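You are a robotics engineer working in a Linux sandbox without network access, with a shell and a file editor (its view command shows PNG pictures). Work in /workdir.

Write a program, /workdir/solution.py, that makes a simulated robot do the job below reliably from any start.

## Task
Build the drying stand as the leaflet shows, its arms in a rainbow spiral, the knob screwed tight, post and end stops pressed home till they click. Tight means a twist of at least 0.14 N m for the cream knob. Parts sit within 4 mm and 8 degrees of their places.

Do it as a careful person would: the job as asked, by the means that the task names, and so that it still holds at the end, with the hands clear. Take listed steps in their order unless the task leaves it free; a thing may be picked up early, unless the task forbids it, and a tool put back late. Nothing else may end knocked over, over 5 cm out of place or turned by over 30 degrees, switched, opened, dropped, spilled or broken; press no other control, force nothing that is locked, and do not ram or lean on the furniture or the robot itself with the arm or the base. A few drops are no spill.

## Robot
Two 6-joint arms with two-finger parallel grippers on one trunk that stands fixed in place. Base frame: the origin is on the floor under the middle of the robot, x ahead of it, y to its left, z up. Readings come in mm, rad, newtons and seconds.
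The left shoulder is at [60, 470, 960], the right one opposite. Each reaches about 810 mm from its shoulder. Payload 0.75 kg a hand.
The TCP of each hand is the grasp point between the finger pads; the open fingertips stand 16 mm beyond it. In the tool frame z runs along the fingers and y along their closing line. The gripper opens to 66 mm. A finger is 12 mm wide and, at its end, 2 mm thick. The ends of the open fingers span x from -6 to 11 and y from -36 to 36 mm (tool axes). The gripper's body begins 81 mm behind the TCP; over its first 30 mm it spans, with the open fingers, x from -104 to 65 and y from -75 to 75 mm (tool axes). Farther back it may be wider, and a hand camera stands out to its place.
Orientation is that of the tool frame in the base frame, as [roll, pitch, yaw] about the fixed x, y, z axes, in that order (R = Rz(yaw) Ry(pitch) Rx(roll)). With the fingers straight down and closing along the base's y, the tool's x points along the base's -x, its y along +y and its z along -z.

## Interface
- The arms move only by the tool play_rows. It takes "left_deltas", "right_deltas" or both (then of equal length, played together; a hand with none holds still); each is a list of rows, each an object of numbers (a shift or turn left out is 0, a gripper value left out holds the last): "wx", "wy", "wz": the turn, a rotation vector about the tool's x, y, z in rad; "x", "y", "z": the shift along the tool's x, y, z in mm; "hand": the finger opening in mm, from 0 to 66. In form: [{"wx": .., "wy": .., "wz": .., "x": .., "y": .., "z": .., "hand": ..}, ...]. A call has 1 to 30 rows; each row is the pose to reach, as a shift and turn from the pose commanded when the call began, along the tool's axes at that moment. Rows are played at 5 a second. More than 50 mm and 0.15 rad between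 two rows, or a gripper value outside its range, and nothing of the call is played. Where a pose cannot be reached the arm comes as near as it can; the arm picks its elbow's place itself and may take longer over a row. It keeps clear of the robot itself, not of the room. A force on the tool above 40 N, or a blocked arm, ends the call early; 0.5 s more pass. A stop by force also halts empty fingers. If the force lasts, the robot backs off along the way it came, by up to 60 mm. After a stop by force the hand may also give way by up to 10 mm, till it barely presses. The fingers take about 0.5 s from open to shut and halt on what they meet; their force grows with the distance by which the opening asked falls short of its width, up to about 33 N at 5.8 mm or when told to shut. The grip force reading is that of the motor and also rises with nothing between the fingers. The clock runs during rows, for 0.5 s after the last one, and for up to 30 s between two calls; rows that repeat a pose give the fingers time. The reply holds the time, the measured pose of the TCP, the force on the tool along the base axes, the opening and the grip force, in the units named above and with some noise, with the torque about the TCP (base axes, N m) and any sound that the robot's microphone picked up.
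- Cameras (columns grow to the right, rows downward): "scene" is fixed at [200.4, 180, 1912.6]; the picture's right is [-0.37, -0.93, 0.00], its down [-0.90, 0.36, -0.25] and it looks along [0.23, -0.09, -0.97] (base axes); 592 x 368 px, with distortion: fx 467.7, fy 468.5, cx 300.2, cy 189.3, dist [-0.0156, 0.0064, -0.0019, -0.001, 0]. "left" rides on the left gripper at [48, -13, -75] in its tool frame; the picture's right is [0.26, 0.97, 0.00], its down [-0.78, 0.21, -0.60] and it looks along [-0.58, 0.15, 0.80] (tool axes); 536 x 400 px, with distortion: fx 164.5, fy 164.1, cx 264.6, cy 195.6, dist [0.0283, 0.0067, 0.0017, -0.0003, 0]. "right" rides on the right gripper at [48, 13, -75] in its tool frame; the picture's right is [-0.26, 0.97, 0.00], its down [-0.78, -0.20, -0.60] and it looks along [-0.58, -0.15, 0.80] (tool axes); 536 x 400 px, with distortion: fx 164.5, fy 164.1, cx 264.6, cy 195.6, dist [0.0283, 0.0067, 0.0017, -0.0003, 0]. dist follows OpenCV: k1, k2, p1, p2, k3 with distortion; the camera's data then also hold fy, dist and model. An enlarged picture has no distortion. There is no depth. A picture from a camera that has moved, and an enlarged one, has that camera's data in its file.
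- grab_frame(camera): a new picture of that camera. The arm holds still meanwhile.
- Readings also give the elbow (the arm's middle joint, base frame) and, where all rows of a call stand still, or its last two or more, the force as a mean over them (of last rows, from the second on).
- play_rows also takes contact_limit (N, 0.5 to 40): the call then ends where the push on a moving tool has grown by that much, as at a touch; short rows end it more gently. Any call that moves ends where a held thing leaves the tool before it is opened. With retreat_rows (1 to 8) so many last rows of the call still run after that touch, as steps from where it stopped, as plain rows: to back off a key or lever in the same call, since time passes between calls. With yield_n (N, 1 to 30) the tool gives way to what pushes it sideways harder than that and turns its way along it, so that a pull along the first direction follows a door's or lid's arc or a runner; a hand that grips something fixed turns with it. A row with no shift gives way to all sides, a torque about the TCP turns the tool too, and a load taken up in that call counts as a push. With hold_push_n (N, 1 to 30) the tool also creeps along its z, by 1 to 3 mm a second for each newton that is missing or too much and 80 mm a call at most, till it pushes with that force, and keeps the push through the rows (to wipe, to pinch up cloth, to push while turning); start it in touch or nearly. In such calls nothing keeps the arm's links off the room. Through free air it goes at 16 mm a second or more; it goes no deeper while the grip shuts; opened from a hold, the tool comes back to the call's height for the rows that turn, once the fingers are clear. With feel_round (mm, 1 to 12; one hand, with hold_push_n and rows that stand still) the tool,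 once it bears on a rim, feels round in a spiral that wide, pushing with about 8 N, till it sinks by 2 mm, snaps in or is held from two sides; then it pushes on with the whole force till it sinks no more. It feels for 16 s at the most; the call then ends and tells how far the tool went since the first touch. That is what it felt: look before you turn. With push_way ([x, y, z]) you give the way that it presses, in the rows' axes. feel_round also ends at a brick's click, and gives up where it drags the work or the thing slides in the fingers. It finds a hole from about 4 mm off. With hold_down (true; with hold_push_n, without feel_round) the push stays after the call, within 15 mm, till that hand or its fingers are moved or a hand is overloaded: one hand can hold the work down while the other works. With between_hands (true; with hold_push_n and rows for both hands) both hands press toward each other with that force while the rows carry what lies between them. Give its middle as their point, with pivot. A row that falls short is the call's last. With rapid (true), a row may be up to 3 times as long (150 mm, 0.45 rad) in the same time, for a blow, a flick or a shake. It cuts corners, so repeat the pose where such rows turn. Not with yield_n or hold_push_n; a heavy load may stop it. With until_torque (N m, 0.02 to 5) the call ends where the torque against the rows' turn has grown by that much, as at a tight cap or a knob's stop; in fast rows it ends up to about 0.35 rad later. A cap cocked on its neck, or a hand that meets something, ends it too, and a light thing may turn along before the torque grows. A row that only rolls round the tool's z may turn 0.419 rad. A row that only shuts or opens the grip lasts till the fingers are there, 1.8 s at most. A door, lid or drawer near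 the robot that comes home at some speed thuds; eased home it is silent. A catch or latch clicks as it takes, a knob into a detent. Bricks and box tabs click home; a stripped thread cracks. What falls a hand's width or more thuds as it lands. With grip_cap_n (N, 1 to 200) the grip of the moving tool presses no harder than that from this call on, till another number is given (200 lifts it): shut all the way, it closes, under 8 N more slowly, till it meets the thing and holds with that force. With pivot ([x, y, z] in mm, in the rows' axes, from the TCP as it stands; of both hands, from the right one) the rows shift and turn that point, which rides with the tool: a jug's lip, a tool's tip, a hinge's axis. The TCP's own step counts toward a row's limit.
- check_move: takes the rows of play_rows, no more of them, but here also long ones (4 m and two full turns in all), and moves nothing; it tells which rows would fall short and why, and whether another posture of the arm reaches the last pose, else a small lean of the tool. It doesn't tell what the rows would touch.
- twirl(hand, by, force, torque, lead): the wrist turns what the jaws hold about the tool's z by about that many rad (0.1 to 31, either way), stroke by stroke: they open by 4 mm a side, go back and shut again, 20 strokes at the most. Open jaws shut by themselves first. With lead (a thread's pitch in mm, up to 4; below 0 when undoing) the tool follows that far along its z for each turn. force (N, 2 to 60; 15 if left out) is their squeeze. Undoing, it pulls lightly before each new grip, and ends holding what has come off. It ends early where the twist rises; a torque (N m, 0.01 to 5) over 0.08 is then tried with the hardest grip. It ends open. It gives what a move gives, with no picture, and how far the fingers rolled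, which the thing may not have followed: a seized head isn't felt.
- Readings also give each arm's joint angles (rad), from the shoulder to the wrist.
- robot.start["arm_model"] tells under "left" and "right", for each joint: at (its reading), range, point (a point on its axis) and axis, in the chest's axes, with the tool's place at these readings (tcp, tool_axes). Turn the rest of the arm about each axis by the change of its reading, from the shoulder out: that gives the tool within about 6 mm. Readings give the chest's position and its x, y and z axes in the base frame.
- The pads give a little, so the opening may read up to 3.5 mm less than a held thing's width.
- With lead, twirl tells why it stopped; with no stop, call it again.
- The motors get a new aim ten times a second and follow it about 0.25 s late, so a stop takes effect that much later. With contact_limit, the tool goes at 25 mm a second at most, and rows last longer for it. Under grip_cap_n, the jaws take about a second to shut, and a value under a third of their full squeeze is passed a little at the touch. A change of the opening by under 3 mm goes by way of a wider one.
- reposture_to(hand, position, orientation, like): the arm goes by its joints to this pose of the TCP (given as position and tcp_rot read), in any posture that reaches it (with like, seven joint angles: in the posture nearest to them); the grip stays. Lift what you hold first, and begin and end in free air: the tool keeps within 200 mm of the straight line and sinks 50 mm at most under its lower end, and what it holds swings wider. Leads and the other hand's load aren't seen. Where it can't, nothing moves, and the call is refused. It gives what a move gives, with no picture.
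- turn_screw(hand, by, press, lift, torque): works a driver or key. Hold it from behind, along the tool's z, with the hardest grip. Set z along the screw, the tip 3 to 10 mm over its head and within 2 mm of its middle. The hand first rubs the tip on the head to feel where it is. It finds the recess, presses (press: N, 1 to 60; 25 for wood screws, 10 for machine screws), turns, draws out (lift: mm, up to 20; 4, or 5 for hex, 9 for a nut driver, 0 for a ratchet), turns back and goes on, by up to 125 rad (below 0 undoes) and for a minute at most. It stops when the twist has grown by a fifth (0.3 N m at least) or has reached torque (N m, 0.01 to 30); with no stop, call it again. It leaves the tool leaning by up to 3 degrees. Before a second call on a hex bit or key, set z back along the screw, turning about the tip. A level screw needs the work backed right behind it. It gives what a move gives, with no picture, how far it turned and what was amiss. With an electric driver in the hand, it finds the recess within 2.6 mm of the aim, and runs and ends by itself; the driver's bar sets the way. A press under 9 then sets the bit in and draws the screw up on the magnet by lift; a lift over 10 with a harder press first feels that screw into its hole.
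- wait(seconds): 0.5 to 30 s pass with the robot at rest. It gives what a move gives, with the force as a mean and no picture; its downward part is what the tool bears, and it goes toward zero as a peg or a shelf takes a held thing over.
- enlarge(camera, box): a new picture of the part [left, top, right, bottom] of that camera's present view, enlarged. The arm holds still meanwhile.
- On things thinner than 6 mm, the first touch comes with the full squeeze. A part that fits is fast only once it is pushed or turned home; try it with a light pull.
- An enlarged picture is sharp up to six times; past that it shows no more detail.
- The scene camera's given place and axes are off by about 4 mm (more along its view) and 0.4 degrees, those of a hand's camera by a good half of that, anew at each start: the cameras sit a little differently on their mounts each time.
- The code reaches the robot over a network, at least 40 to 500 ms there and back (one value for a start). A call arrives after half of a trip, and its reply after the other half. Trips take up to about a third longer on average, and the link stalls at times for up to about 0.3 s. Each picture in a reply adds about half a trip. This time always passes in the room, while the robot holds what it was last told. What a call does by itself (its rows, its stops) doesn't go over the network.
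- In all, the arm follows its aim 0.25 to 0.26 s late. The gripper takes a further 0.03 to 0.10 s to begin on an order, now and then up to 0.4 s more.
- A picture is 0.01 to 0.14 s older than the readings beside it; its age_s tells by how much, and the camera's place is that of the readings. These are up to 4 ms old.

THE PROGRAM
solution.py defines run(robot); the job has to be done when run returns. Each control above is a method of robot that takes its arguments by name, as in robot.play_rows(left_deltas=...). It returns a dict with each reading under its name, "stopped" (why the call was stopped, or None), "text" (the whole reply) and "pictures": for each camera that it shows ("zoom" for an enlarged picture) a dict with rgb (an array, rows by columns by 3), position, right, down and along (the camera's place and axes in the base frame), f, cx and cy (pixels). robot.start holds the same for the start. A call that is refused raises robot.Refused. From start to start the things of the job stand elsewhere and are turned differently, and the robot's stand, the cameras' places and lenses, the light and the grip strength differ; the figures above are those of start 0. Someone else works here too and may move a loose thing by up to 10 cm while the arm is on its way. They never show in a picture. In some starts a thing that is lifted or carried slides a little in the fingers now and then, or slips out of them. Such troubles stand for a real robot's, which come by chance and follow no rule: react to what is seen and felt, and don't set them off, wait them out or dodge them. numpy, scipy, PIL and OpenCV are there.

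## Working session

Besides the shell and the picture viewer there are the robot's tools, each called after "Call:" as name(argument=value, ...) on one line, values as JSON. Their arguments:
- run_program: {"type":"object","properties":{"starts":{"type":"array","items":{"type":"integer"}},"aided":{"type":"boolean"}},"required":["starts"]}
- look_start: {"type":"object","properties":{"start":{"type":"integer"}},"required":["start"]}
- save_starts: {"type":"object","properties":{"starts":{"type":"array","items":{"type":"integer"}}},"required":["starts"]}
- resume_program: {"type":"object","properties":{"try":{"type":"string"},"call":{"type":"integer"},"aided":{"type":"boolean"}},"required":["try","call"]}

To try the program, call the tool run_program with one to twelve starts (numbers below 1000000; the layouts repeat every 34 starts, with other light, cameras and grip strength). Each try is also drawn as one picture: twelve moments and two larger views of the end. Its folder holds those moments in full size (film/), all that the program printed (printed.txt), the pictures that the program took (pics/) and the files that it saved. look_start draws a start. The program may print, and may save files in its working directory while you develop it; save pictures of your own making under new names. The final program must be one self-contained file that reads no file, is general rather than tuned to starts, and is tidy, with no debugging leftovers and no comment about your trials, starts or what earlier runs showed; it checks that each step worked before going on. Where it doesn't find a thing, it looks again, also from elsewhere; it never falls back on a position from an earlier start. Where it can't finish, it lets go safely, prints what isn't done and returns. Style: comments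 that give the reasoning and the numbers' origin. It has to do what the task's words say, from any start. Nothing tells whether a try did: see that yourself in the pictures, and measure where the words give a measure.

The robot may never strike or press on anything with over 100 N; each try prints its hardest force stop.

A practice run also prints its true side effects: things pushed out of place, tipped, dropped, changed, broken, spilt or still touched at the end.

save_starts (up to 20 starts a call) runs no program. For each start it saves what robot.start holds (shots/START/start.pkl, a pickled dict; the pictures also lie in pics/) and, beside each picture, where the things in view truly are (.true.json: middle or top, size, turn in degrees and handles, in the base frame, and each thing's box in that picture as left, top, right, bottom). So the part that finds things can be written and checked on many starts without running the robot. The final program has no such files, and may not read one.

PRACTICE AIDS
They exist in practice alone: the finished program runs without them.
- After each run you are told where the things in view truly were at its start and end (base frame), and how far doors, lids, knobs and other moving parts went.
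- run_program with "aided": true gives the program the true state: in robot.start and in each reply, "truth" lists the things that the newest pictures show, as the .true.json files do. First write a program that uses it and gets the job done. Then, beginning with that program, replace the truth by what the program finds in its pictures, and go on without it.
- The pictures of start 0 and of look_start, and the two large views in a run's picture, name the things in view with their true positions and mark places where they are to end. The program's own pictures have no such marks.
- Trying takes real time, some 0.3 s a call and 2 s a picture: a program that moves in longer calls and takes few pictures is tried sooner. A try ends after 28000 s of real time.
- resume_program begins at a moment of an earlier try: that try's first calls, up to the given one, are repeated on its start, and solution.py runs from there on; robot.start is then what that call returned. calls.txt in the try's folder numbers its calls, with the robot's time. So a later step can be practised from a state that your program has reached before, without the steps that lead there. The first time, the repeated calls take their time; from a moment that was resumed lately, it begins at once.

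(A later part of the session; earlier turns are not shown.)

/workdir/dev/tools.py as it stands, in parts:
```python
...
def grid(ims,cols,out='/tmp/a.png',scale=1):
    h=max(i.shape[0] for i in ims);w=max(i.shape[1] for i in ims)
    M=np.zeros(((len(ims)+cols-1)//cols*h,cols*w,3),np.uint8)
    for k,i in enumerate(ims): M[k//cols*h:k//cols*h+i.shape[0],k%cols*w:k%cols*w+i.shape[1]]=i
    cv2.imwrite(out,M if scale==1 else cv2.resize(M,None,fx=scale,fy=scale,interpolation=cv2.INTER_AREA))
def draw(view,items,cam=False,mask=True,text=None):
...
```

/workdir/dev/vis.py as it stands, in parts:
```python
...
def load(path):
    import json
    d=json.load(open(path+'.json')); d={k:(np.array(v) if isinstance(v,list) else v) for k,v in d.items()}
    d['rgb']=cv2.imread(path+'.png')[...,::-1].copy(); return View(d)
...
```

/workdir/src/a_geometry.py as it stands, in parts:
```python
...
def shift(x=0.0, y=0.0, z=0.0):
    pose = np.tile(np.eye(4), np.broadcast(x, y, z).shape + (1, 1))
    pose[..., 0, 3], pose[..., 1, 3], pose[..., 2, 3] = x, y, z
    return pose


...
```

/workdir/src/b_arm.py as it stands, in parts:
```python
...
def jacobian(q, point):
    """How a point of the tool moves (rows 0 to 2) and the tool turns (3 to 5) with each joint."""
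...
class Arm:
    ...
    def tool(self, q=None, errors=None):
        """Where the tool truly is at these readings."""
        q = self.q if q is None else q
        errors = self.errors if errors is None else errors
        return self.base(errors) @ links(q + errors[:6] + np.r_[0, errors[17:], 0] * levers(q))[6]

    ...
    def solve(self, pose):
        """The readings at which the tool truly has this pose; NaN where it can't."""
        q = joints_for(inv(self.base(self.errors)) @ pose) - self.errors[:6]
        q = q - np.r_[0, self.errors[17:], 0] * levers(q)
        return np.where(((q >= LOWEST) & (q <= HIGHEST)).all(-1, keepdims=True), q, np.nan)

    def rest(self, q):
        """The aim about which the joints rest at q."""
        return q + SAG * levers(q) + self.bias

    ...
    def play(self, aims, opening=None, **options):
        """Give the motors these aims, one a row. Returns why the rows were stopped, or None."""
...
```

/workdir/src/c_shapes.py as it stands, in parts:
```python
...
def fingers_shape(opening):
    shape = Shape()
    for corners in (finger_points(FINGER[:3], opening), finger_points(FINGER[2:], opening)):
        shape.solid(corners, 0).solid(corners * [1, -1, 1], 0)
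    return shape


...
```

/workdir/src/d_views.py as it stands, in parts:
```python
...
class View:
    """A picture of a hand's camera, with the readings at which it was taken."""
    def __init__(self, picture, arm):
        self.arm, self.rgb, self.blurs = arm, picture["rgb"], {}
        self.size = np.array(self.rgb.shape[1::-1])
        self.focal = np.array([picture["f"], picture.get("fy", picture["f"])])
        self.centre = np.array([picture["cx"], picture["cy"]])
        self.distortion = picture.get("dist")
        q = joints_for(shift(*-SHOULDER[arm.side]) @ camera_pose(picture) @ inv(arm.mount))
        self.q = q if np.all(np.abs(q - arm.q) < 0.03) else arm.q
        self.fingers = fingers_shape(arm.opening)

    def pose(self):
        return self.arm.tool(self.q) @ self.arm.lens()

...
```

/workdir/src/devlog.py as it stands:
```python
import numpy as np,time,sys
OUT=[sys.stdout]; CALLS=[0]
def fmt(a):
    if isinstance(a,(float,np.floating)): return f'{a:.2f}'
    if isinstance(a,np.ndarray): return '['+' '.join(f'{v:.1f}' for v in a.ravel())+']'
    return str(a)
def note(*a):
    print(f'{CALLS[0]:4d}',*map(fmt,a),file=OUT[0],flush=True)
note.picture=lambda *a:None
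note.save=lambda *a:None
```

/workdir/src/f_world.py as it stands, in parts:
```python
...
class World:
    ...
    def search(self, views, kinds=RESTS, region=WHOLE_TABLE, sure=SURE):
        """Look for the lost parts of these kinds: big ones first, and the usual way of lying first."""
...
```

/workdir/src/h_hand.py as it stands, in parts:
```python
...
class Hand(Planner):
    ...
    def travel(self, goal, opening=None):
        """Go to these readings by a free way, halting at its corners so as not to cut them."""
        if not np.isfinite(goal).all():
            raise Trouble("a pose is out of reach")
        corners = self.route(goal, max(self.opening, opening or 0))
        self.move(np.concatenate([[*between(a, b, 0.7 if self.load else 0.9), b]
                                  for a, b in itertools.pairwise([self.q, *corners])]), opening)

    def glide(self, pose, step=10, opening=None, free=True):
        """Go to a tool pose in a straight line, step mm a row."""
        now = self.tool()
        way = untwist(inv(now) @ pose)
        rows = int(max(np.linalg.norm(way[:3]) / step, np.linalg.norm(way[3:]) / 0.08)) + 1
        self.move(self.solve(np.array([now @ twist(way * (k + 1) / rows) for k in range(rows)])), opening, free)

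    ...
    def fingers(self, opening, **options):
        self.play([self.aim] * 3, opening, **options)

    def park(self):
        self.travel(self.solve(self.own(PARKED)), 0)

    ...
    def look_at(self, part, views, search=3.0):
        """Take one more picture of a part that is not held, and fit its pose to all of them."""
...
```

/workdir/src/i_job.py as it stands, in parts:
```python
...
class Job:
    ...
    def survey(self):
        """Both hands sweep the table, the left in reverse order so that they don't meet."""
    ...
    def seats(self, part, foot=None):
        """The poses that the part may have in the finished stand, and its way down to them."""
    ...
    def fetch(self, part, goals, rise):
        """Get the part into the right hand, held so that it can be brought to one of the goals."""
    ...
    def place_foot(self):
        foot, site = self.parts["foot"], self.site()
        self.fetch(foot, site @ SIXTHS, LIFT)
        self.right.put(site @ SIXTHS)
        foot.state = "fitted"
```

```bash
cd /workdir/dev; mkdir -p ck; cat > harness.py <<'E'
import os,sys,pickle,glob,time,traceback,re
os.environ.setdefault('OMP_NUM_THREADS','1')
import devlog
from devlog import note
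from i_job import *
from tools import draw
class Spy:
    def __init__(s,r): s.r=r; s.start=r.start; s.Refused=r.Refused; s.last=r.start; s.truth=None; s.full=False
    def __getattr__(s,n):
        f=getattr(s.r,n)
        def g(**k):
            devlog.CALLS[0]+=1
            try: rep=f(**k)
            except s.r.Refused as e: note('REFUSED',n,e); raise
            if 'clock' in rep: s.last=rep
            if rep.get('truth'): s.truth=rep['truth']
            t=rep.get('text','')
            extra=[l for l in t.split('\n') if re.search('sound|heard|click|thud|crack|microphone',l,re.I)]
            if s.full: note('TEXT',t)
            elif rep.get('stopped') or extra: note('REPLY',n,rep.get('stopped'),extra)
            return rep
        return g
def attach(job,r):
    job.robot=r
    for h in job.hands: h.robot=r
def checkpoint(job,label):
    r=job.robot; rep=r.wait(seconds=.5); attach(job,None)
    key=np.r_[rep['clock'],rep['right_position'],rep['left_position']]
    name=f"/workdir/dev/ck/{os.path.basename(os.getcwd())}_{devlog.CALLS[0]}"
    np.save(name+'.npy',key); pickle.dump((job,devlog.CALLS[0]),open(name+'.pkl','wb')); attach(job,r)
    note('CHECKPOINT',label,'clock',rep['clock'],'real',round(time.time()-T0[0]))
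T0=[0]
def picture(view,items,label):
    os.makedirs('ov',exist_ok=True)
    cv2.imwrite(f'ov/{devlog.CALLS[0]:04d}.jpg',draw(view,items,mask=False,text=f'{devlog.CALLS[0]} {label}'),[cv2.IMWRITE_JPEG_QUALITY,92])
    pickle.dump((view.arm.side,view.arm.errors,view.arm.mount,{k:v for k,v in view.__dict__.items() if k in('size','focal','centre','distortion','q')},view.arm.opening,cv2.imencode('.png',view.rgb)[1],[([k for k,v in SHAPES.items() if v is s][0],p) for s,p in items]),open(f'ov/{devlog.CALLS[0]:04d}.pkl','wb'))
def save(label,views):
    pickle.dump([(v.arm.side,v.arm.errors,v.arm.mount,{k:x for k,x in v.__dict__.items() if k in('size','focal','centre','distortion','q')},v.arm.opening,cv2.imencode('.png',v.rgb)[1],[]) for v in views],open(f'{label}_{devlog.CALLS[0]}.pkl','wb'))
def run(robot):
    T0[0]=time.time(); devlog.OUT[0]=open('log.txt','w'); devlog.CALLS[0]=0
    note.picture,note.save,note.checkpoint=picture,save,checkpoint
    r=Spy(robot)
    try:
        if robot.start['clock']>0:
            s=robot.start; key=np.r_[s['clock'],s['right_position'],s['left_position']]
            f=min(glob.glob('/workdir/dev/ck/*.npy'),key=lambda f:np.abs(np.load(f)-key).sum())
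            job,devlog.CALLS[0]=pickle.load(open(f[:-3]+'pkl','rb')); attach(job,r); note('RESUMED',f,np.abs(np.load(f)-key).sum())
        else: job=Job(r)
        import script; script.script(job)
    except BaseException as e:
        note(traceback.format_exc()); print('EXC',repr(e)[:200])
    note('END real',round(time.time()-T0[0]),'clock',r.last['clock'])
E
echo "note.checkpoint=lambda *a:None" >> ../src/devlog.py
cat >> tools.py <<'E'
def revive(rec):
    side,errors,mount,d,op,png,items=rec
    a=Arm.__new__(Arm); a.side,a.errors,a.mount,a.opening,a.q=side,errors,mount,op,d['q']
    v=View.__new__(View); v.__dict__.update(d); v.arm=a; v.rgb=cv2.imdecode(png,1); v.blurs={}; v.fingers=fingers_shape(op)
    return v,[(SHAPES[k],p) for k,p in items]
def rundir(n): return sorted(glob.glob(f'/workdir/runs/{n}*'))[0]
def shot(run,call): return revive(pickle.load(open(f'{rundir(run)}/ov/{int(call):04d}.pkl','rb')))
E
cat > ov.py <<'E'
# ov.py RUN from to [cols] [scale] : montage of overlays
import sys,glob,cv2,os
from tools import grid,rundir
d=rundir(sys.argv[1]); a=sys.argv[2]
fs=sorted(glob.glob(d+'/ov/*.jpg')); n=lambda f:int(os.path.basename(f)[:4])
if ',' in a: fs=[f for f in fs if n(f) in map(int,a.strip(',').split(','))]; rest=sys.argv[3:]
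else: fs=[f for f in fs if int(a)<=n(f)<=int(sys.argv[3])]; rest=sys.argv[4:]
grid([cv2.imread(f) for f in fs],int(rest[0]) if rest else 3,scale=float(rest[1]) if len(rest)>1 else .8); print([n(f) for f in fs])
E
cat > script.py <<'E'
from harness import *
def script(job):
    P=job.parts; R=job.right
    if job.world.mat is None:
        job.survey(); job.left.park(); note.checkpoint(job,'surveyed')
    if P['foot'].state!='fitted':
        job.place_foot(); note.checkpoint(job,'foot')
    goals,rise=job.seats(P['post'])
    job.fetch(P['post'],goals,rise+25); note.checkpoint(job,'post held')
E
cat > ../solution.py <<'E'
import sys
sys.path[:0]=['/workdir/src','/workdir/dev']
from harness import run
E
```

```text
(no output)
```

Call:
run_program(starts=[0])

```text
start 0: the program ran to its end; ended at 99 s after 84 calls; force stops 1, the hardest at 40 N; side effects: stand foot is still touched; picture: runs/012_start0/film.png
truly, at the start (base frame, mm): cream stand foot middle [545.0, 40.0, 756.0], turned -90.0 degrees; white drip dish middle [549.0, 419.0, 745.0], turned 91.0 degrees; white sleeve middle [566.0, 222.0, 766.0], turned -96.0 degrees; red stand arm middle [445.0, -230.0, 747.0], turned -90.0 degrees; orange stand arm middle [371.0, 400.0, 747.0], turned 90.0 degrees; yellow stand arm middle [510.0, -230.0, 747.0], turned -90.0 degrees; green stand arm middle [458.0, 178.0, 747.0], turned -179.0 degrees; blue stand arm middle [374.0, -164.0, 747.0], turned -86.0 degrees; purple stand arm middle [445.0, 310.0, 747.0], turned 90.0 degrees; steel collar middle [581.0, -85.0, 740.0], turned -52.0 degrees; steel post middle [380.0, 33.0, 755.0], turned 176.0 degrees; white end stop middle [585.0, -160.0, 746.0], turned -90.0 degrees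; white end stop middle [585.0, -210.0, 746.0], turned -90.0 degrees; white end stop middle [585.0, -260.0, 746.0], turned -90.0 degrees; white end stop middle [645.0, -160.0, 746.0], turned -90.0 degrees; white end stop middle [645.0, -210.0, 746.0], turned -90.0 degrees
truly, at the end (base frame, mm): cream stand foot middle [512.0, 6.0, 756.0], turned -84.0 degrees; white drip dish middle [549.0, 419.0, 745.0], turned 91.0 degrees; white sleeve middle [566.0, 222.0, 766.0], turned -96.0 degrees; red stand arm middle [445.0, -230.0, 747.0], turned -90.0 degrees; orange stand arm middle [371.0, 400.0, 747.0], turned 90.0 degrees; yellow stand arm middle [510.0, -230.0, 747.0], turned -90.0 degrees; green stand arm middle [458.0, 178.0, 747.0], turned -179.0 degrees; blue stand arm middle [374.0, -164.0, 747.0], turned -86.0 degrees; purple stand arm middle [445.0, 310.0, 747.0], turned 90.0 degrees; steel collar middle [581.0, -85.0, 740.0], turned -52.0 degrees; steel post middle [380.0, 33.0, 755.0], turned 176.0 degrees; white end stop middle [585.0, -160.0, 746.0], turned -90.0 degrees; white end stop middle [585.0, -210.0, 746.0], turned -90.0 degrees; white end stop middle [585.0, -260.0, 746.0], turned -90.0 degrees; white end stop middle [645.0, -160.0, 746.0], turned -90.0 degrees; white end stop middle [645.0, -210.0, 746.0], turned -90.0 degrees
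EXC Trouble('the right hand was stopped: stopped in row 4 (right hand): the force on the tool passed its limit at 40 N (the readings are from after the stop); the commanded pose is now the measured one')
```

```bash
cd /workdir/dev; grep -v found ../runs/012_start0/log.txt | cut -c1-220; python3 ov.py 012 0 999
```

```text
  65 rejected arm 0.45 [508.7 175.8 730.0]
  65 rejected arm 0.44 [509.7 175.9 730.0]
  65 rejected arm 0.44 [441.6 -178.3 727.8]
  65 rejected arm 0.43 [367.7 -110.9 729.4]
  65 rejected arm 0.43 [369.4 342.6 732.7]
  65 rejected arm 0.42 [369.6 342.7 733.0]
  65 rejected post 0.73 [378.8 -56.2 753.9]
  66    move left 6 [6.4 7.3 -7.7 -2.4 -0.7 4.2] bias [0.0 0.0 0.0 0.0 0.0 0.0] [-0.3 0.5 -3.0]
  67 CHECKPOINT surveyed clock 81.20 real 91
  67 fetch foot 3.71 None
  68    move right 7 [7.0 5.6 -3.2 -12.4 -7.6 15.9] bias [0.0 0.0 0.0 0.0 0.0 0.0] [-5.1 -4.9 1.5]
  69   look_at foot 0.82 0.82 [0.0 0.3 -0.2] [0.2 -0.4 5.1]
  70    move right 4 [-4.0 -2.7 10.7 11.6 -10.9 -9.6] bias [2.8 2.2 -1.3 -5.0 -3.0 6.3] [-7.0 -5.0 2.4]
  71   look_at foot 0.75 0.74 [0.6 0.5 -0.5] [0.0 -0.0 6.6]
  72    move right 5 [-4.9 11.3 -17.7 1.5 9.3 -3.7] bias [2.8 1.1 3.0 -0.3 -7.4 2.5] [-8.4 -5.9 2.7]
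  72    settle [2.6 -1.1 -1.6]
  73    settle [0.7 -2.2 -1.4]
  74    settle [-3.0 1.1 -1.9]
  75    settle [-3.3 1.4 -1.6]
  76    settle [-1.4 -1.1 -5.4]
  77    settle [-2.2 -0.0 -1.7]
  78    settle [-1.7 0.3 -1.6]
  80   look_at foot 0.74 0.73 [0.0 0.0 0.0] [-0.0 -0.0 0.4]
  81   closed 32.00
  82    move right 6 [-1.9 -67.9 3.4 6.3 13.1 10.4] bias [2.8 1.1 3.0 -0.3 -7.4 2.5] [25.1 21.1 -18.3]
  83   hold foot 0.89 [0.3 1.3 -0.1 0.2 -2.9 -0.4] 31.00
  84 REPLY play_rows stopped in row 4 (right hand): the force on the tool passed its limit at 40 N (the readings are from after the stop); the commanded pose is now the measured one []
  84    move right 28 [-1201.6 -521.0 935.0 494.0 145.7 -1292.6] bias [2.8 -10.9 4.3 2.2 -2.2 6.7] [-18.6 -17.2 7.1]
  84 Traceback (most recent call last):
  File "/workdir/dev/harness.py", line 49, in run
    import script; script.script(job)
                   ~~~~~~~~~~~~~^^^^^
  File "/workdir/dev/script.py", line 7, in script
    job.place_foot(); note.checkpoint(job,'foot')
    ~~~~~~~~~~~~~~^^
  File "/workdir/src/i_job.py", line 124, in place_foot
    self.right.put(site @ SIXTHS)
    ~~~~~~~~~~~~~~^^^^^^^^^^^^^^^
  File "/workdir/src/h_hand.py", line 140, in put
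    self.travel(self.solve(shift(z=LIFT) @ plan[2] @ inv(self.grip)))
    ~~~~~~~~~~~^^^^^^^^^^^^^^^^^^^^^^^^^^^^^^^^^^^^^^^^^^^^^^^^^^^^^^
  File "/workdir/src/h_hand.py", line 33, in travel
    self.move(np.concatenate([[*between(a, b, 0.7 if self.load else 0.9), b]
    ~~~~~~~~~^^^^^^^^^^^^^^^^^^^^^^^^^^^^^^^^^^^^^^^^^^^^^^^^^^^^^^^^^^^^^^^
                              for a, b in itertools.pairwise([self.q, *corners])]), opening)
                              ^^^^^^^^^^^^^^^^^^^^^^^^^^^^^^^^^^^^^^^^^^^^^^^^^^^^^^^^^^^^^^
  File "/workdir/src/h_hand.py", line 24, in move
    raise Trouble(f"the {self.side} hand was stopped: {stopped}")
a_geometry.Trouble: the right hand was stopped: stopped in row 4 (right hand): the force on the tool passed its limit at 40 N (the readings are from after the stop); the commanded pose is now the measured one

  84 END real 104 clock 99.40
[69, 71, 80, 83]
```

View /tmp/a.png

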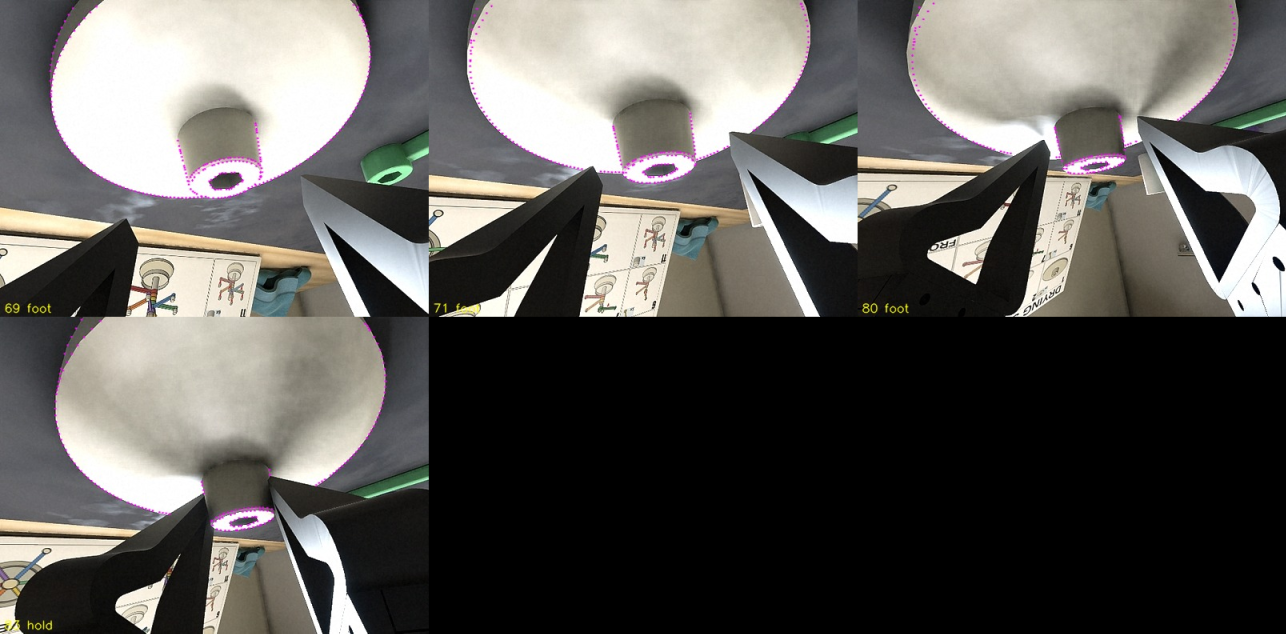

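```bash
cd /workdir/dev; cat > script.py <<'E'
from harness import *
def state(H,label=''):
    tau=jacobian(H.q,[0,0,0]).T@np.r_[H.force,H.moment*1000]/1000
    note(label,'z',H.tool()[2,3],'lag',(H.aim-H.q)*1000,'F',H.force,'tau',tau,'op',H.opening)
def script(job):
    P=job.parts; R=job.right; L=job.left
    if job.world.mat is None:
        job.survey(); job.left.park(); note.checkpoint(job,'surveyed')
    R.park(); H=L; p=P['foot']
    plan=H.plan(p,p.pose@AROUND,45); g=plan[1]; note('reach',np.linalg.norm(p.pose[:2,3]-SHOULDER['left'][:2]))
    H.travel(H.solve(p.pose@g@shift(z=-60)),56); state(H,'free'); H.look_at(p,[]); H.glide(p.pose@g); state(H,'free'); H.fingers(0); state(H,'closed')
    T=H.tool()
    for z in list(range(6,60,6))+list(range(48,-10,-12)):
        H.play([H.rest(H.solve(shift(z=z)@T))]*3); state(H,z)
    H.fingers(56)
E
```

```text
(no output)
```

Call:
run_program(starts=[8])

```text
start 8: the program ran to its end; ended at 113 s after 87 calls; force stops 0; side effects: none; picture: runs/013_start8/film.png
truly, at the start (base frame, mm): cream stand foot middle [419.0, 133.0, 756.0], turned -66.0 degrees; white drip dish middle [507.0, 477.0, 745.0], turned -82.0 degrees; white sleeve middle [634.0, 364.0, 760.0], turned 90.0 degrees; red stand arm middle [345.0, -180.0, 747.0], turned -90.0 degrees; orange stand arm middle [280.0, 360.0, 747.0], turned 90.0 degrees; yellow stand arm middle [410.0, -180.0, 747.0], turned -90.0 degrees; green stand arm middle [410.0, 360.0, 747.0], turned 90.0 degrees; blue stand arm middle [270.0, -157.0, 747.0], turned -84.0 degrees; purple stand arm middle [345.0, 360.0, 747.0], turned 90.0 degrees; steel collar middle [582.0, 26.0, 740.0], turned 175.0 degrees; steel post middle [280.0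, 83.0, 755.0], turned 177.0 degrees; white end stop middle [485.0, -110.0, 746.0], turned -90.0 degrees; white end stop middle [485.0, -160.0, 746.0], turned -90.0 degrees; white end stop middle [485.0, -210.0, 746.0], turned -90.0 degrees; white end stop middle [545.0, -110.0, 746.0], turned -90.0 degrees; white end stop middle [545.0, -160.0, 746.0], turned -90.0 degrees
truly, at the end (base frame, mm): cream stand foot middle [417.0, 137.0, 756.0], turned -81.0 degrees; white drip dish middle [507.0, 477.0, 745.0], turned -82.0 degrees; white sleeve middle [634.0, 364.0, 760.0], turned 90.0 degrees; red stand arm middle [345.0, -180.0, 747.0], turned -90.0 degrees; orange stand arm middle [280.0, 360.0, 747.0], turned 90.0 degrees; yellow stand arm middle [410.0, -180.0, 747.0], turned -90.0 degrees; green stand arm middle [410.0, 360.0, 747.0], turned 90.0 degrees; blue stand arm middle [270.0, -157.0, 747.0], turned -84.0 degrees; purple stand arm middle [345.0, 360.0, 747.0], turned 90.0 degrees; steel collar middle [582.0, 26.0, 740.0], turned 175.0 degrees; steel post middle [280.0, 83.0, 755.0], turned 177.0 degrees; white end stop middle [485.0, -110.0, 746.0], turned -90.0 degrees; white end stop middle [485.0, -160.0, 746.0], turned -90.0 degrees; white end stop middle [485.0, -210.0, 746.0], turned -90.0 degrees; white end stop middle [545.0, -110.0, 746.0], turned -90.0 degrees; white end stop middle [545.0, -160.0, 746.0], turned -90.0 degrees
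```

```bash
cd /workdir/dev; grep -v 'found\|rejected' ../runs/013_start8/log.txt | cut -c1-220
```

```text
  66    move left 6 [-0.2 -0.6 -1.3 -1.3 -0.2 1.9] bias [0.0 0.0 0.0 0.0 0.0 0.0] [0.2 -0.0 -2.0]
  67 CHECKPOINT surveyed clock 83.00 real 105
  68    move right 18 [-0.9 -1.4 2.8 2.3 -4.4 0.9] bias [0.0 0.0 0.0 0.0 0.0 0.0] [3.9 -1.1 1.3]
  68 reach 495.70
  69    move left 15 [4.3 1.7 -0.4 -1.3 -0.0 2.4] bias [0.0 -0.3 -0.5 -0.5 -0.1 0.7] [-4.1 3.4 0.6]
  69 free z 828.71 lag [0.3 -7.2 -16.1 -3.8 -2.1 7.6] F [-4.1 3.4 0.6] tau [-0.1 0.5 1.8 -0.0 1.1 -0.0] op 56.40
  70   look_at foot 0.91 0.91 [0.4 0.2 -0.4] [0.1 -0.1 -2.6]
  71    move left 7 [-0.3 5.1 -0.6 -3.0 -0.1 3.6] bias [1.7 0.4 -0.7 -1.1 -0.1 1.7] [-4.8 3.9 5.0]
  71 free z 770.91 lag [5.4 -3.5 -15.8 -6.0 -2.2 9.8] F [-4.8 3.9 5.0] tau [-0.2 -1.2 1.2 -0.1 1.2 0.0] op 56.40
  72 closed z 770.91 lag [5.3 -4.5 -13.9 -1.7 -3.5 7.4] F [-4.1 3.1 5.2] tau [-0.1 -1.4 0.8 -0.2 1.0 -0.1] op 34.30
  73 6 z 771.00 lag [2.1 -28.8 -8.4 -2.5 10.5 5.4] F [1.7 -2.0 -5.0] tau [-0.0 1.7 0.1 -0.0 -0.6 -0.1] op 34.30
  74 12 z 771.26 lag [2.6 -41.0 -7.3 -5.6 9.7 8.1] F [4.0 -4.7 -9.0] tau [-0.2 3.0 -0.3 -0.0 -1.2 -0.1] op 34.00
  75 18 z 771.47 lag [2.0 -51.3 -9.1 -7.2 0.8 10.6] F [3.2 -3.6 -10.8] tau [0.0 4.1 0.7 0.0 -0.9 -0.2] op 32.90
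  76 24 z 772.11 lag [1.4 -60.3 -12.7 -8.5 -1.7 8.7] F [3.6 -3.4 -13.8] tau [0.1 5.6 1.4 0.1 -0.8 -0.1] op 32.20
  77 30 z 773.76 lag [-1.9 -67.8 -15.1 -7.7 -6.0 10.8] F [4.0 -3.0 -16.1] tau [0.4 6.7 1.9 0.1 -0.8 -0.1] op 31.10
  78 36 z 774.21 lag [-2.3 -78.0 -17.6 -5.6 -4.5 5.8] F [4.7 -3.9 -19.7] tau [0.2 8.2 2.5 0.1 -0.9 0.0] op 30.80
  79 42 z 774.75 lag [-2.6 -88.0 -20.0 -4.5 -6.3 5.7] F [5.4 -4.0 -21.2] tau [0.4 8.7 2.4 0.2 -1.2 -0.1] op 30.80
  80 48 z 774.90 lag [-1.6 -99.2 -21.9 -5.7 -5.2 5.4] F [6.3 -5.2 -23.5] tau [0.2 9.6 2.6 0.1 -1.4 -0.0] op 30.80
  81 54 z 775.25 lag [-1.7 -108.8 -26.1 -5.6 -3.4 5.1] F [7.6 -6.8 -25.3] tau [0.1 10.0 2.1 0.1 -1.9 -0.0] op 30.80
  82 48 z 775.69 lag [-1.9 -98.8 -19.3 -3.4 -10.5 3.6] F [8.1 -7.1 -24.1] tau [0.2 9.4 1.7 0.1 -1.8 -0.0] op 30.80
  83 36 z 776.82 lag [-2.3 -74.1 -14.2 -5.4 -9.8 4.9] F [6.9 -6.0 -19.8] tau [0.2 7.9 1.5 0.1 -1.4 -0.0] op 30.80
  84 24 z 777.22 lag [-1.9 -50.5 -10.1 -6.0 -13.2 8.0] F [4.0 -3.0 -14.8] tau [0.2 6.5 2.0 0.1 -0.5 0.0] op 30.80
  85 12 z 774.79 lag [-1.3 -29.1 -13.4 -7.1 -13.0 9.6] F [-0.3 0.7 -9.8] tau [0.2 5.0 2.9 0.2 0.5 -0.1] op 30.80
  86 0 z 774.50 lag [-1.6 -4.2 -12.8 -7.7 -35.5 10.4] F [-7.6 7.9 11.1] tau [0.4 -2.9 1.8 0.2 2.3 -0.0] op 30.80
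  87 END real 124 clock 113.40
```

```bash
cd /workdir/dev
cat > script.py <<'E'
from harness import *
D=[]
def state(H,label=''):
    tau=jacobian(H.q,[0,0,0]).T@np.r_[H.force,H.moment*1000]/1000
    D.append((H.q,H.aim,tau))
    note(label,'p',H.tool()[:3,3]-T0[:3,3],'lag',(H.aim-H.rest(H.q))*1000,'F',H.force,'tau',tau,'op',H.opening)
def script(job):
    global T0
    P=job.parts; R=job.right; L=job.left
    R.park(); H=L; p=P['foot']
    plan=H.plan(p,p.pose@AROUND,45); g=plan[1]; T0=p.pose@g; note(T0[:3,:3],H.solve(T0)/DEG)
    H.travel(H.solve(p.pose@g@shift(z=-60)),56); H.look_at(p,[]); H.glide(p.pose@g); H.fingers(0); H.fingers(0)
    u=SHOULDER['left']-T0[:3,3]; u[2]=0; u/=np.linalg.norm(u); v=np.cross(UP,u); note(u,v)
    for d in (u,-u,-v,v):
        T=H.tool()
        for z in list(range(10,130,10)):
            s=H.play([H.rest(H.solve(shift(*(z*d))@T))]*3); state(H,z)
            if s or np.linalg.norm(H.tool()[:3,3]-T[:3,3])>35: break
        for k in range(2): H.play([H.rest(H.q)]*3)
        state(H,'relaxed')
    H.fingers(56); H.glide(H.tool()@shift(z=-60)); pickle.dump(D,open('lag.pkl','wb'))
E
```

```text
(no output)
```

Call:
resume_program(try="013_start8", call=67)

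```text
start 8: the program ran to its end; ended at 137 s after 39 calls; force stops 1, the hardest at 42 N; side effects: none; picture: runs/014_start8/film.png
truly, at the start (base frame, mm): cream stand foot middle [419.0, 133.0, 756.0], turned -66.0 degrees; white drip dish middle [507.0, 477.0, 745.0], turned -82.0 degrees; white sleeve middle [634.0, 364.0, 760.0], turned 90.0 degrees; red stand arm middle [345.0, -180.0, 747.0], turned -90.0 degrees; orange stand arm middle [280.0, 360.0, 747.0], turned 90.0 degrees; yellow stand arm middle [410.0, -180.0, 747.0], turned -90.0 degrees; green stand arm middle [410.0, 360.0, 747.0], turned 90.0 degrees; blue stand arm middle [270.0, -157.0, 747.0], turned -84.0 degrees; purple stand arm middle [345.0, 360.0, 747.0], turned 90.0 degrees; steel collar middle [582.0, 26.0, 740.0], turned 175.0 degrees; steel post middle [280.0, 83.0, 755.0], turned 177.0 degrees; white end stop middle [485.0, -110.0, 746.0], turned -90.0 degrees; white end stop middle [485.0, -160.0, 746.0], turned -90.0 degrees; white end stop middle [485.0, -210.0, 746.0], turned -90.0 degrees; white end stop middle [545.0, -110.0, 746.0], turned -90.0 degrees; white end stop middle [545.0, -160.0, 746.0], turned -90.0 degrees
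truly, at the end (base frame, mm): cream stand foot middle [400.0, 164.0, 756.0], turned -81.0 degrees; white drip dish middle [507.0, 477.0, 745.0], turned -82.0 degrees; white sleeve middle [634.0, 364.0, 760.0], turned 90.0 degrees; red stand arm middle [345.0, -180.0, 747.0], turned -90.0 degrees; orange stand arm middle [280.0, 360.0, 747.0], turned 90.0 degrees; yellow stand arm middle [410.0, -180.0, 747.0], turned -90.0 degrees; green stand arm middle [410.0, 360.0, 747.0], turned 90.0 degrees; blue stand arm middle [270.0, -157.0, 747.0], turned -84.0 degrees; purple stand arm middle [345.0, 360.0, 747.0], turned 90.0 degrees; steel collar middle [582.0, 26.0, 740.0], turned 175.0 degrees; steel post middle [280.0, 83.0, 755.0], turned 177.0 degrees; white end stop middle [485.0, -110.0, 746.0], turned -90.0 degrees; white end stop middle [485.0, -160.0, 746.0], turned -90.0 degrees; white end stop middle [485.0, -210.0, 746.0], turned -90.0 degrees; white end stop middle [545.0, -110.0, 746.0], turned -90.0 degrees; white end stop middle [545.0, -160.0, 746.0], turned -90.0 degrees
```

```bash
cd /workdir/dev; ls ../runs | tail -2; grep -v 'found\|rejected' ../runs/014*/log.txt | cut -c1-220
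```

```text
013_start8
014_start8
  67 RESUMED /workdir/dev/ck/013_start8_67.npy 0.80
  68    move right 18 [-1.1 4.3 -2.3 2.5 1.0 -0.3] bias [0.0 0.0 0.0 0.0 0.0 0.0] [3.5 -1.3 1.2]
  68 [-0.7 0.7 0.1 0.7 0.7 -0.1 -0.2 0.0 -1.0] [-42.5 38.1 92.4 -1.7 40.8 3.3]
  69    move left 15 [2.6 1.5 -1.1 1.9 1.6 -1.5] bias [0.0 -0.3 -0.5 -0.5 -0.1 0.7] [-4.2 3.0 0.8]
  70   look_at foot 0.91 0.91 [0.3 -0.1 -0.3] [0.1 -0.1 -2.8]
  71    move left 7 [-0.7 5.2 -1.3 0.1 0.5 2.8] bias [1.1 0.3 -0.9 0.2 0.6 0.2] [-5.0 3.1 5.4]
  73 [-0.7 0.7 0.0] [-0.7 -0.7 0.0]
  74 10 p [0.9 -0.1 2.3] lag [-0.0 -11.3 20.2 -0.1 17.7 9.8] F [10.1 -9.5 -2.6] tau [0.2 -1.2 -4.6 -0.4 -2.5 -0.3] op 34.30
  75 20 p [-7.9 5.5 2.2] lag [4.1 -11.6 21.2 -1.0 14.1 11.6] F [8.4 -9.7 -2.8] tau [-0.4 -1.0 -4.3 -0.4 -2.3 -0.2] op 32.40
  76 30 p [-15.8 12.2 2.2] lag [3.2 -12.0 22.2 6.5 9.9 0.9] F [7.1 -8.3 -3.9] tau [-0.3 -0.5 -3.7 -0.2 -2.3 -0.2] op 31.30
  77 40 p [-22.5 18.6 2.2] lag [2.7 -12.4 22.4 8.1 13.0 -3.0] F [10.1 -10.8 -4.4] tau [-0.3 -0.6 -4.8 -0.3 -2.6 -0.1] op 30.80
  78 50 p [-29.2 25.0 2.4] lag [3.4 -13.3 25.1 4.7 11.5 -0.6] F [9.9 -10.5 -5.0] tau [-0.4 -0.3 -4.6 -0.2 -2.5 -0.0] op 30.80
  80 relaxed p [-29.2 24.9 2.3] lag [0.0 0.0 0.0 0.0 0.0 0.0] F [-2.1 2.3 -1.3] tau [0.1 0.9 1.4 0.0 0.4 -0.0] op 30.80
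  81 10 p [-28.5 24.5 2.0] lag [-0.8 9.9 -17.0 -0.7 -21.4 -3.9] F [-11.2 10.4 7.8] tau [0.0 -0.7 4.3 0.1 2.7 -0.1] op 30.80
  82 20 p [-27.6 23.5 1.6] lag [-0.4 18.2 -32.1 -2.8 -42.9 0.5] F [-20.8 19.6 17.7] tau [0.2 -2.5 7.5 0.2 5.3 -0.1] op 30.80
  83 REPLY play_rows stopped in row 2 (left hand): the force on the tool passed its limit at 42 N (the readings are from after the stop); the commanded pose is now the measured one []
  83 30 p [-24.0 20.3 2.0] lag [0.0 0.0 0.0 0.0 0.0 0.0] F [5.6 -5.1 -0.5] tau [0.1 -1.1 -2.8 -0.0 -1.4 -0.0] op 30.80
  85 relaxed p [-24.1 20.4 2.0] lag [0.2 0.2 -0.4 -0.0 0.2 0.2] F [5.9 -5.5 -1.9] tau [0.1 -0.5 -2.7 -0.0 -1.4 -0.0] op 30.80
  86 10 p [-24.0 20.4 2.0] lag [21.3 0.7 -1.5 1.1 2.0 15.2] F [2.8 -7.9 -1.5] tau [-1.5 -0.7 -2.6 -0.4 -1.4 -0.2] op 30.80
  87 20 p [-24.2 20.6 2.1] lag [41.3 2.2 -4.0 6.3 2.7 21.2] F [-0.6 -9.3 -1.0] tau [-2.8 -0.7 -2.2 -1.0 -1.2 -0.4] op 30.80
  88 30 p [-24.2 21.6 2.1] lag [60.0 3.9 -7.0 11.1 1.1 18.1] F [-4.0 -9.8 0.0] tau [-4.2 -0.8 -1.5 -1.3 -0.7 -0.3] op 31.10
  89 40 p [-24.1 23.3 2.1] lag [77.7 5.4 -9.4 13.2 -4.8 15.5] F [-8.0 -9.8 0.4] tau [-5.6 -0.5 -0.5 -1.6 -0.2 -0.2] op 31.10
  90 50 p [-23.1 25.5 2.1] lag [92.8 7.8 -14.0 17.7 -6.9 8.1] F [-12.8 -9.0 2.6] tau [-6.9 -0.7 0.7 -1.7 0.6 0.0] op 31.10
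  91 60 p [-7.3 43.5 2.1] lag [62.1 10.0 -18.4 17.3 -5.3 3.8] F [-11.7 -7.0 1.8] tau [-5.8 -0.0 1.4 -1.5 1.0 -0.0] op 31.10
  92 70 p [-6.9 43.9 2.1] lag [82.3 11.0 -19.9 15.6 -9.9 13.4] F [-14.2 -5.7 2.1] tau [-6.0 0.5 2.6 -1.7 1.6 -0.2] op 31.10
  93 80 p [7.4 58.2 2.0] lag [59.9 10.5 -20.2 15.6 -5.0 -1.1] F [-12.1 -4.7 2.2] tau [-5.0 0.4 2.4 -1.4 1.5 -0.1] op 31.10
  95 relaxed p [7.3 58.4 2.0] lag [0.0 0.0 0.0 0.0 0.0 0.0] F [4.2 -3.5 1.4] tau [-0.1 -1.7 -2.5 0.0 -1.1 -0.0] op 31.10
  96 10 p [7.2 58.5 2.0] lag [-20.0 0.1 -0.4 -4.7 5.0 -15.5] F [7.4 -1.2 0.5] tau [1.3 -1.6 -2.9 0.6 -1.4 0.3] op 30.80
  97 20 p [7.1 58.5 1.9] lag [-39.6 -0.4 -0.0 -11.2 8.1 -25.0] F [10.8 0.5 -0.5] tau [2.6 -1.4 -3.4 1.1 -1.8 0.5] op 30.80
  98 30 p [6.5 58.2 2.2] lag [-58.3 0.2 -0.0 -17.5 8.4 -24.8] F [14.0 1.5 -2.2] tau [3.9 -0.9 -3.7 1.6 -2.1 0.5] op 31.10
  99 40 p [2.2 55.6 2.3] lag [-69.2 1.9 -2.6 -20.5 4.5 -12.4] F [12.4 4.7 -0.6] tau [5.1 -1.2 -2.9 1.6 -1.6 0.1] op 30.80
 100 50 p [-1.9 51.7 2.1] lag [-78.8 2.5 -4.5 -20.7 3.6 -10.9] F [12.2 6.6 -0.6] tau [5.9 -0.9 -2.2 1.9 -1.3 -0.0] op 30.80
 101 60 p [-8.4 45.3 2.2] lag [-79.9 4.4 -8.0 -23.8 3.1 -6.6] F [12.9 7.0 -0.3] tau [6.2 -1.0 -2.2 2.0 -1.2 0.0] op 30.80
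 102 70 p [-19.1 33.5 2.1] lag [-67.8 5.3 -9.6 -20.5 1.3 -8.0] F [9.7 6.4 -0.1] tau [5.1 -0.5 -1.2 1.8 -0.7 0.0] op 30.80
 104 relaxed p [-19.2 33.5 2.1] lag [0.5 2.3 -5.2 -1.9 8.1 1.8] F [5.2 -4.8 0.7] tau [-0.0 -1.5 -2.9 0.0 -1.2 -0.0] op 30.80
 106    move left 7 [0.3 0.9 -11.7 -2.1 -3.9 -0.3] bias [1.1 2.4 -1.5 0.3 0.8 1.3] [3.0 -2.7 -1.1]
 106 END real 39 clock 137.20
```

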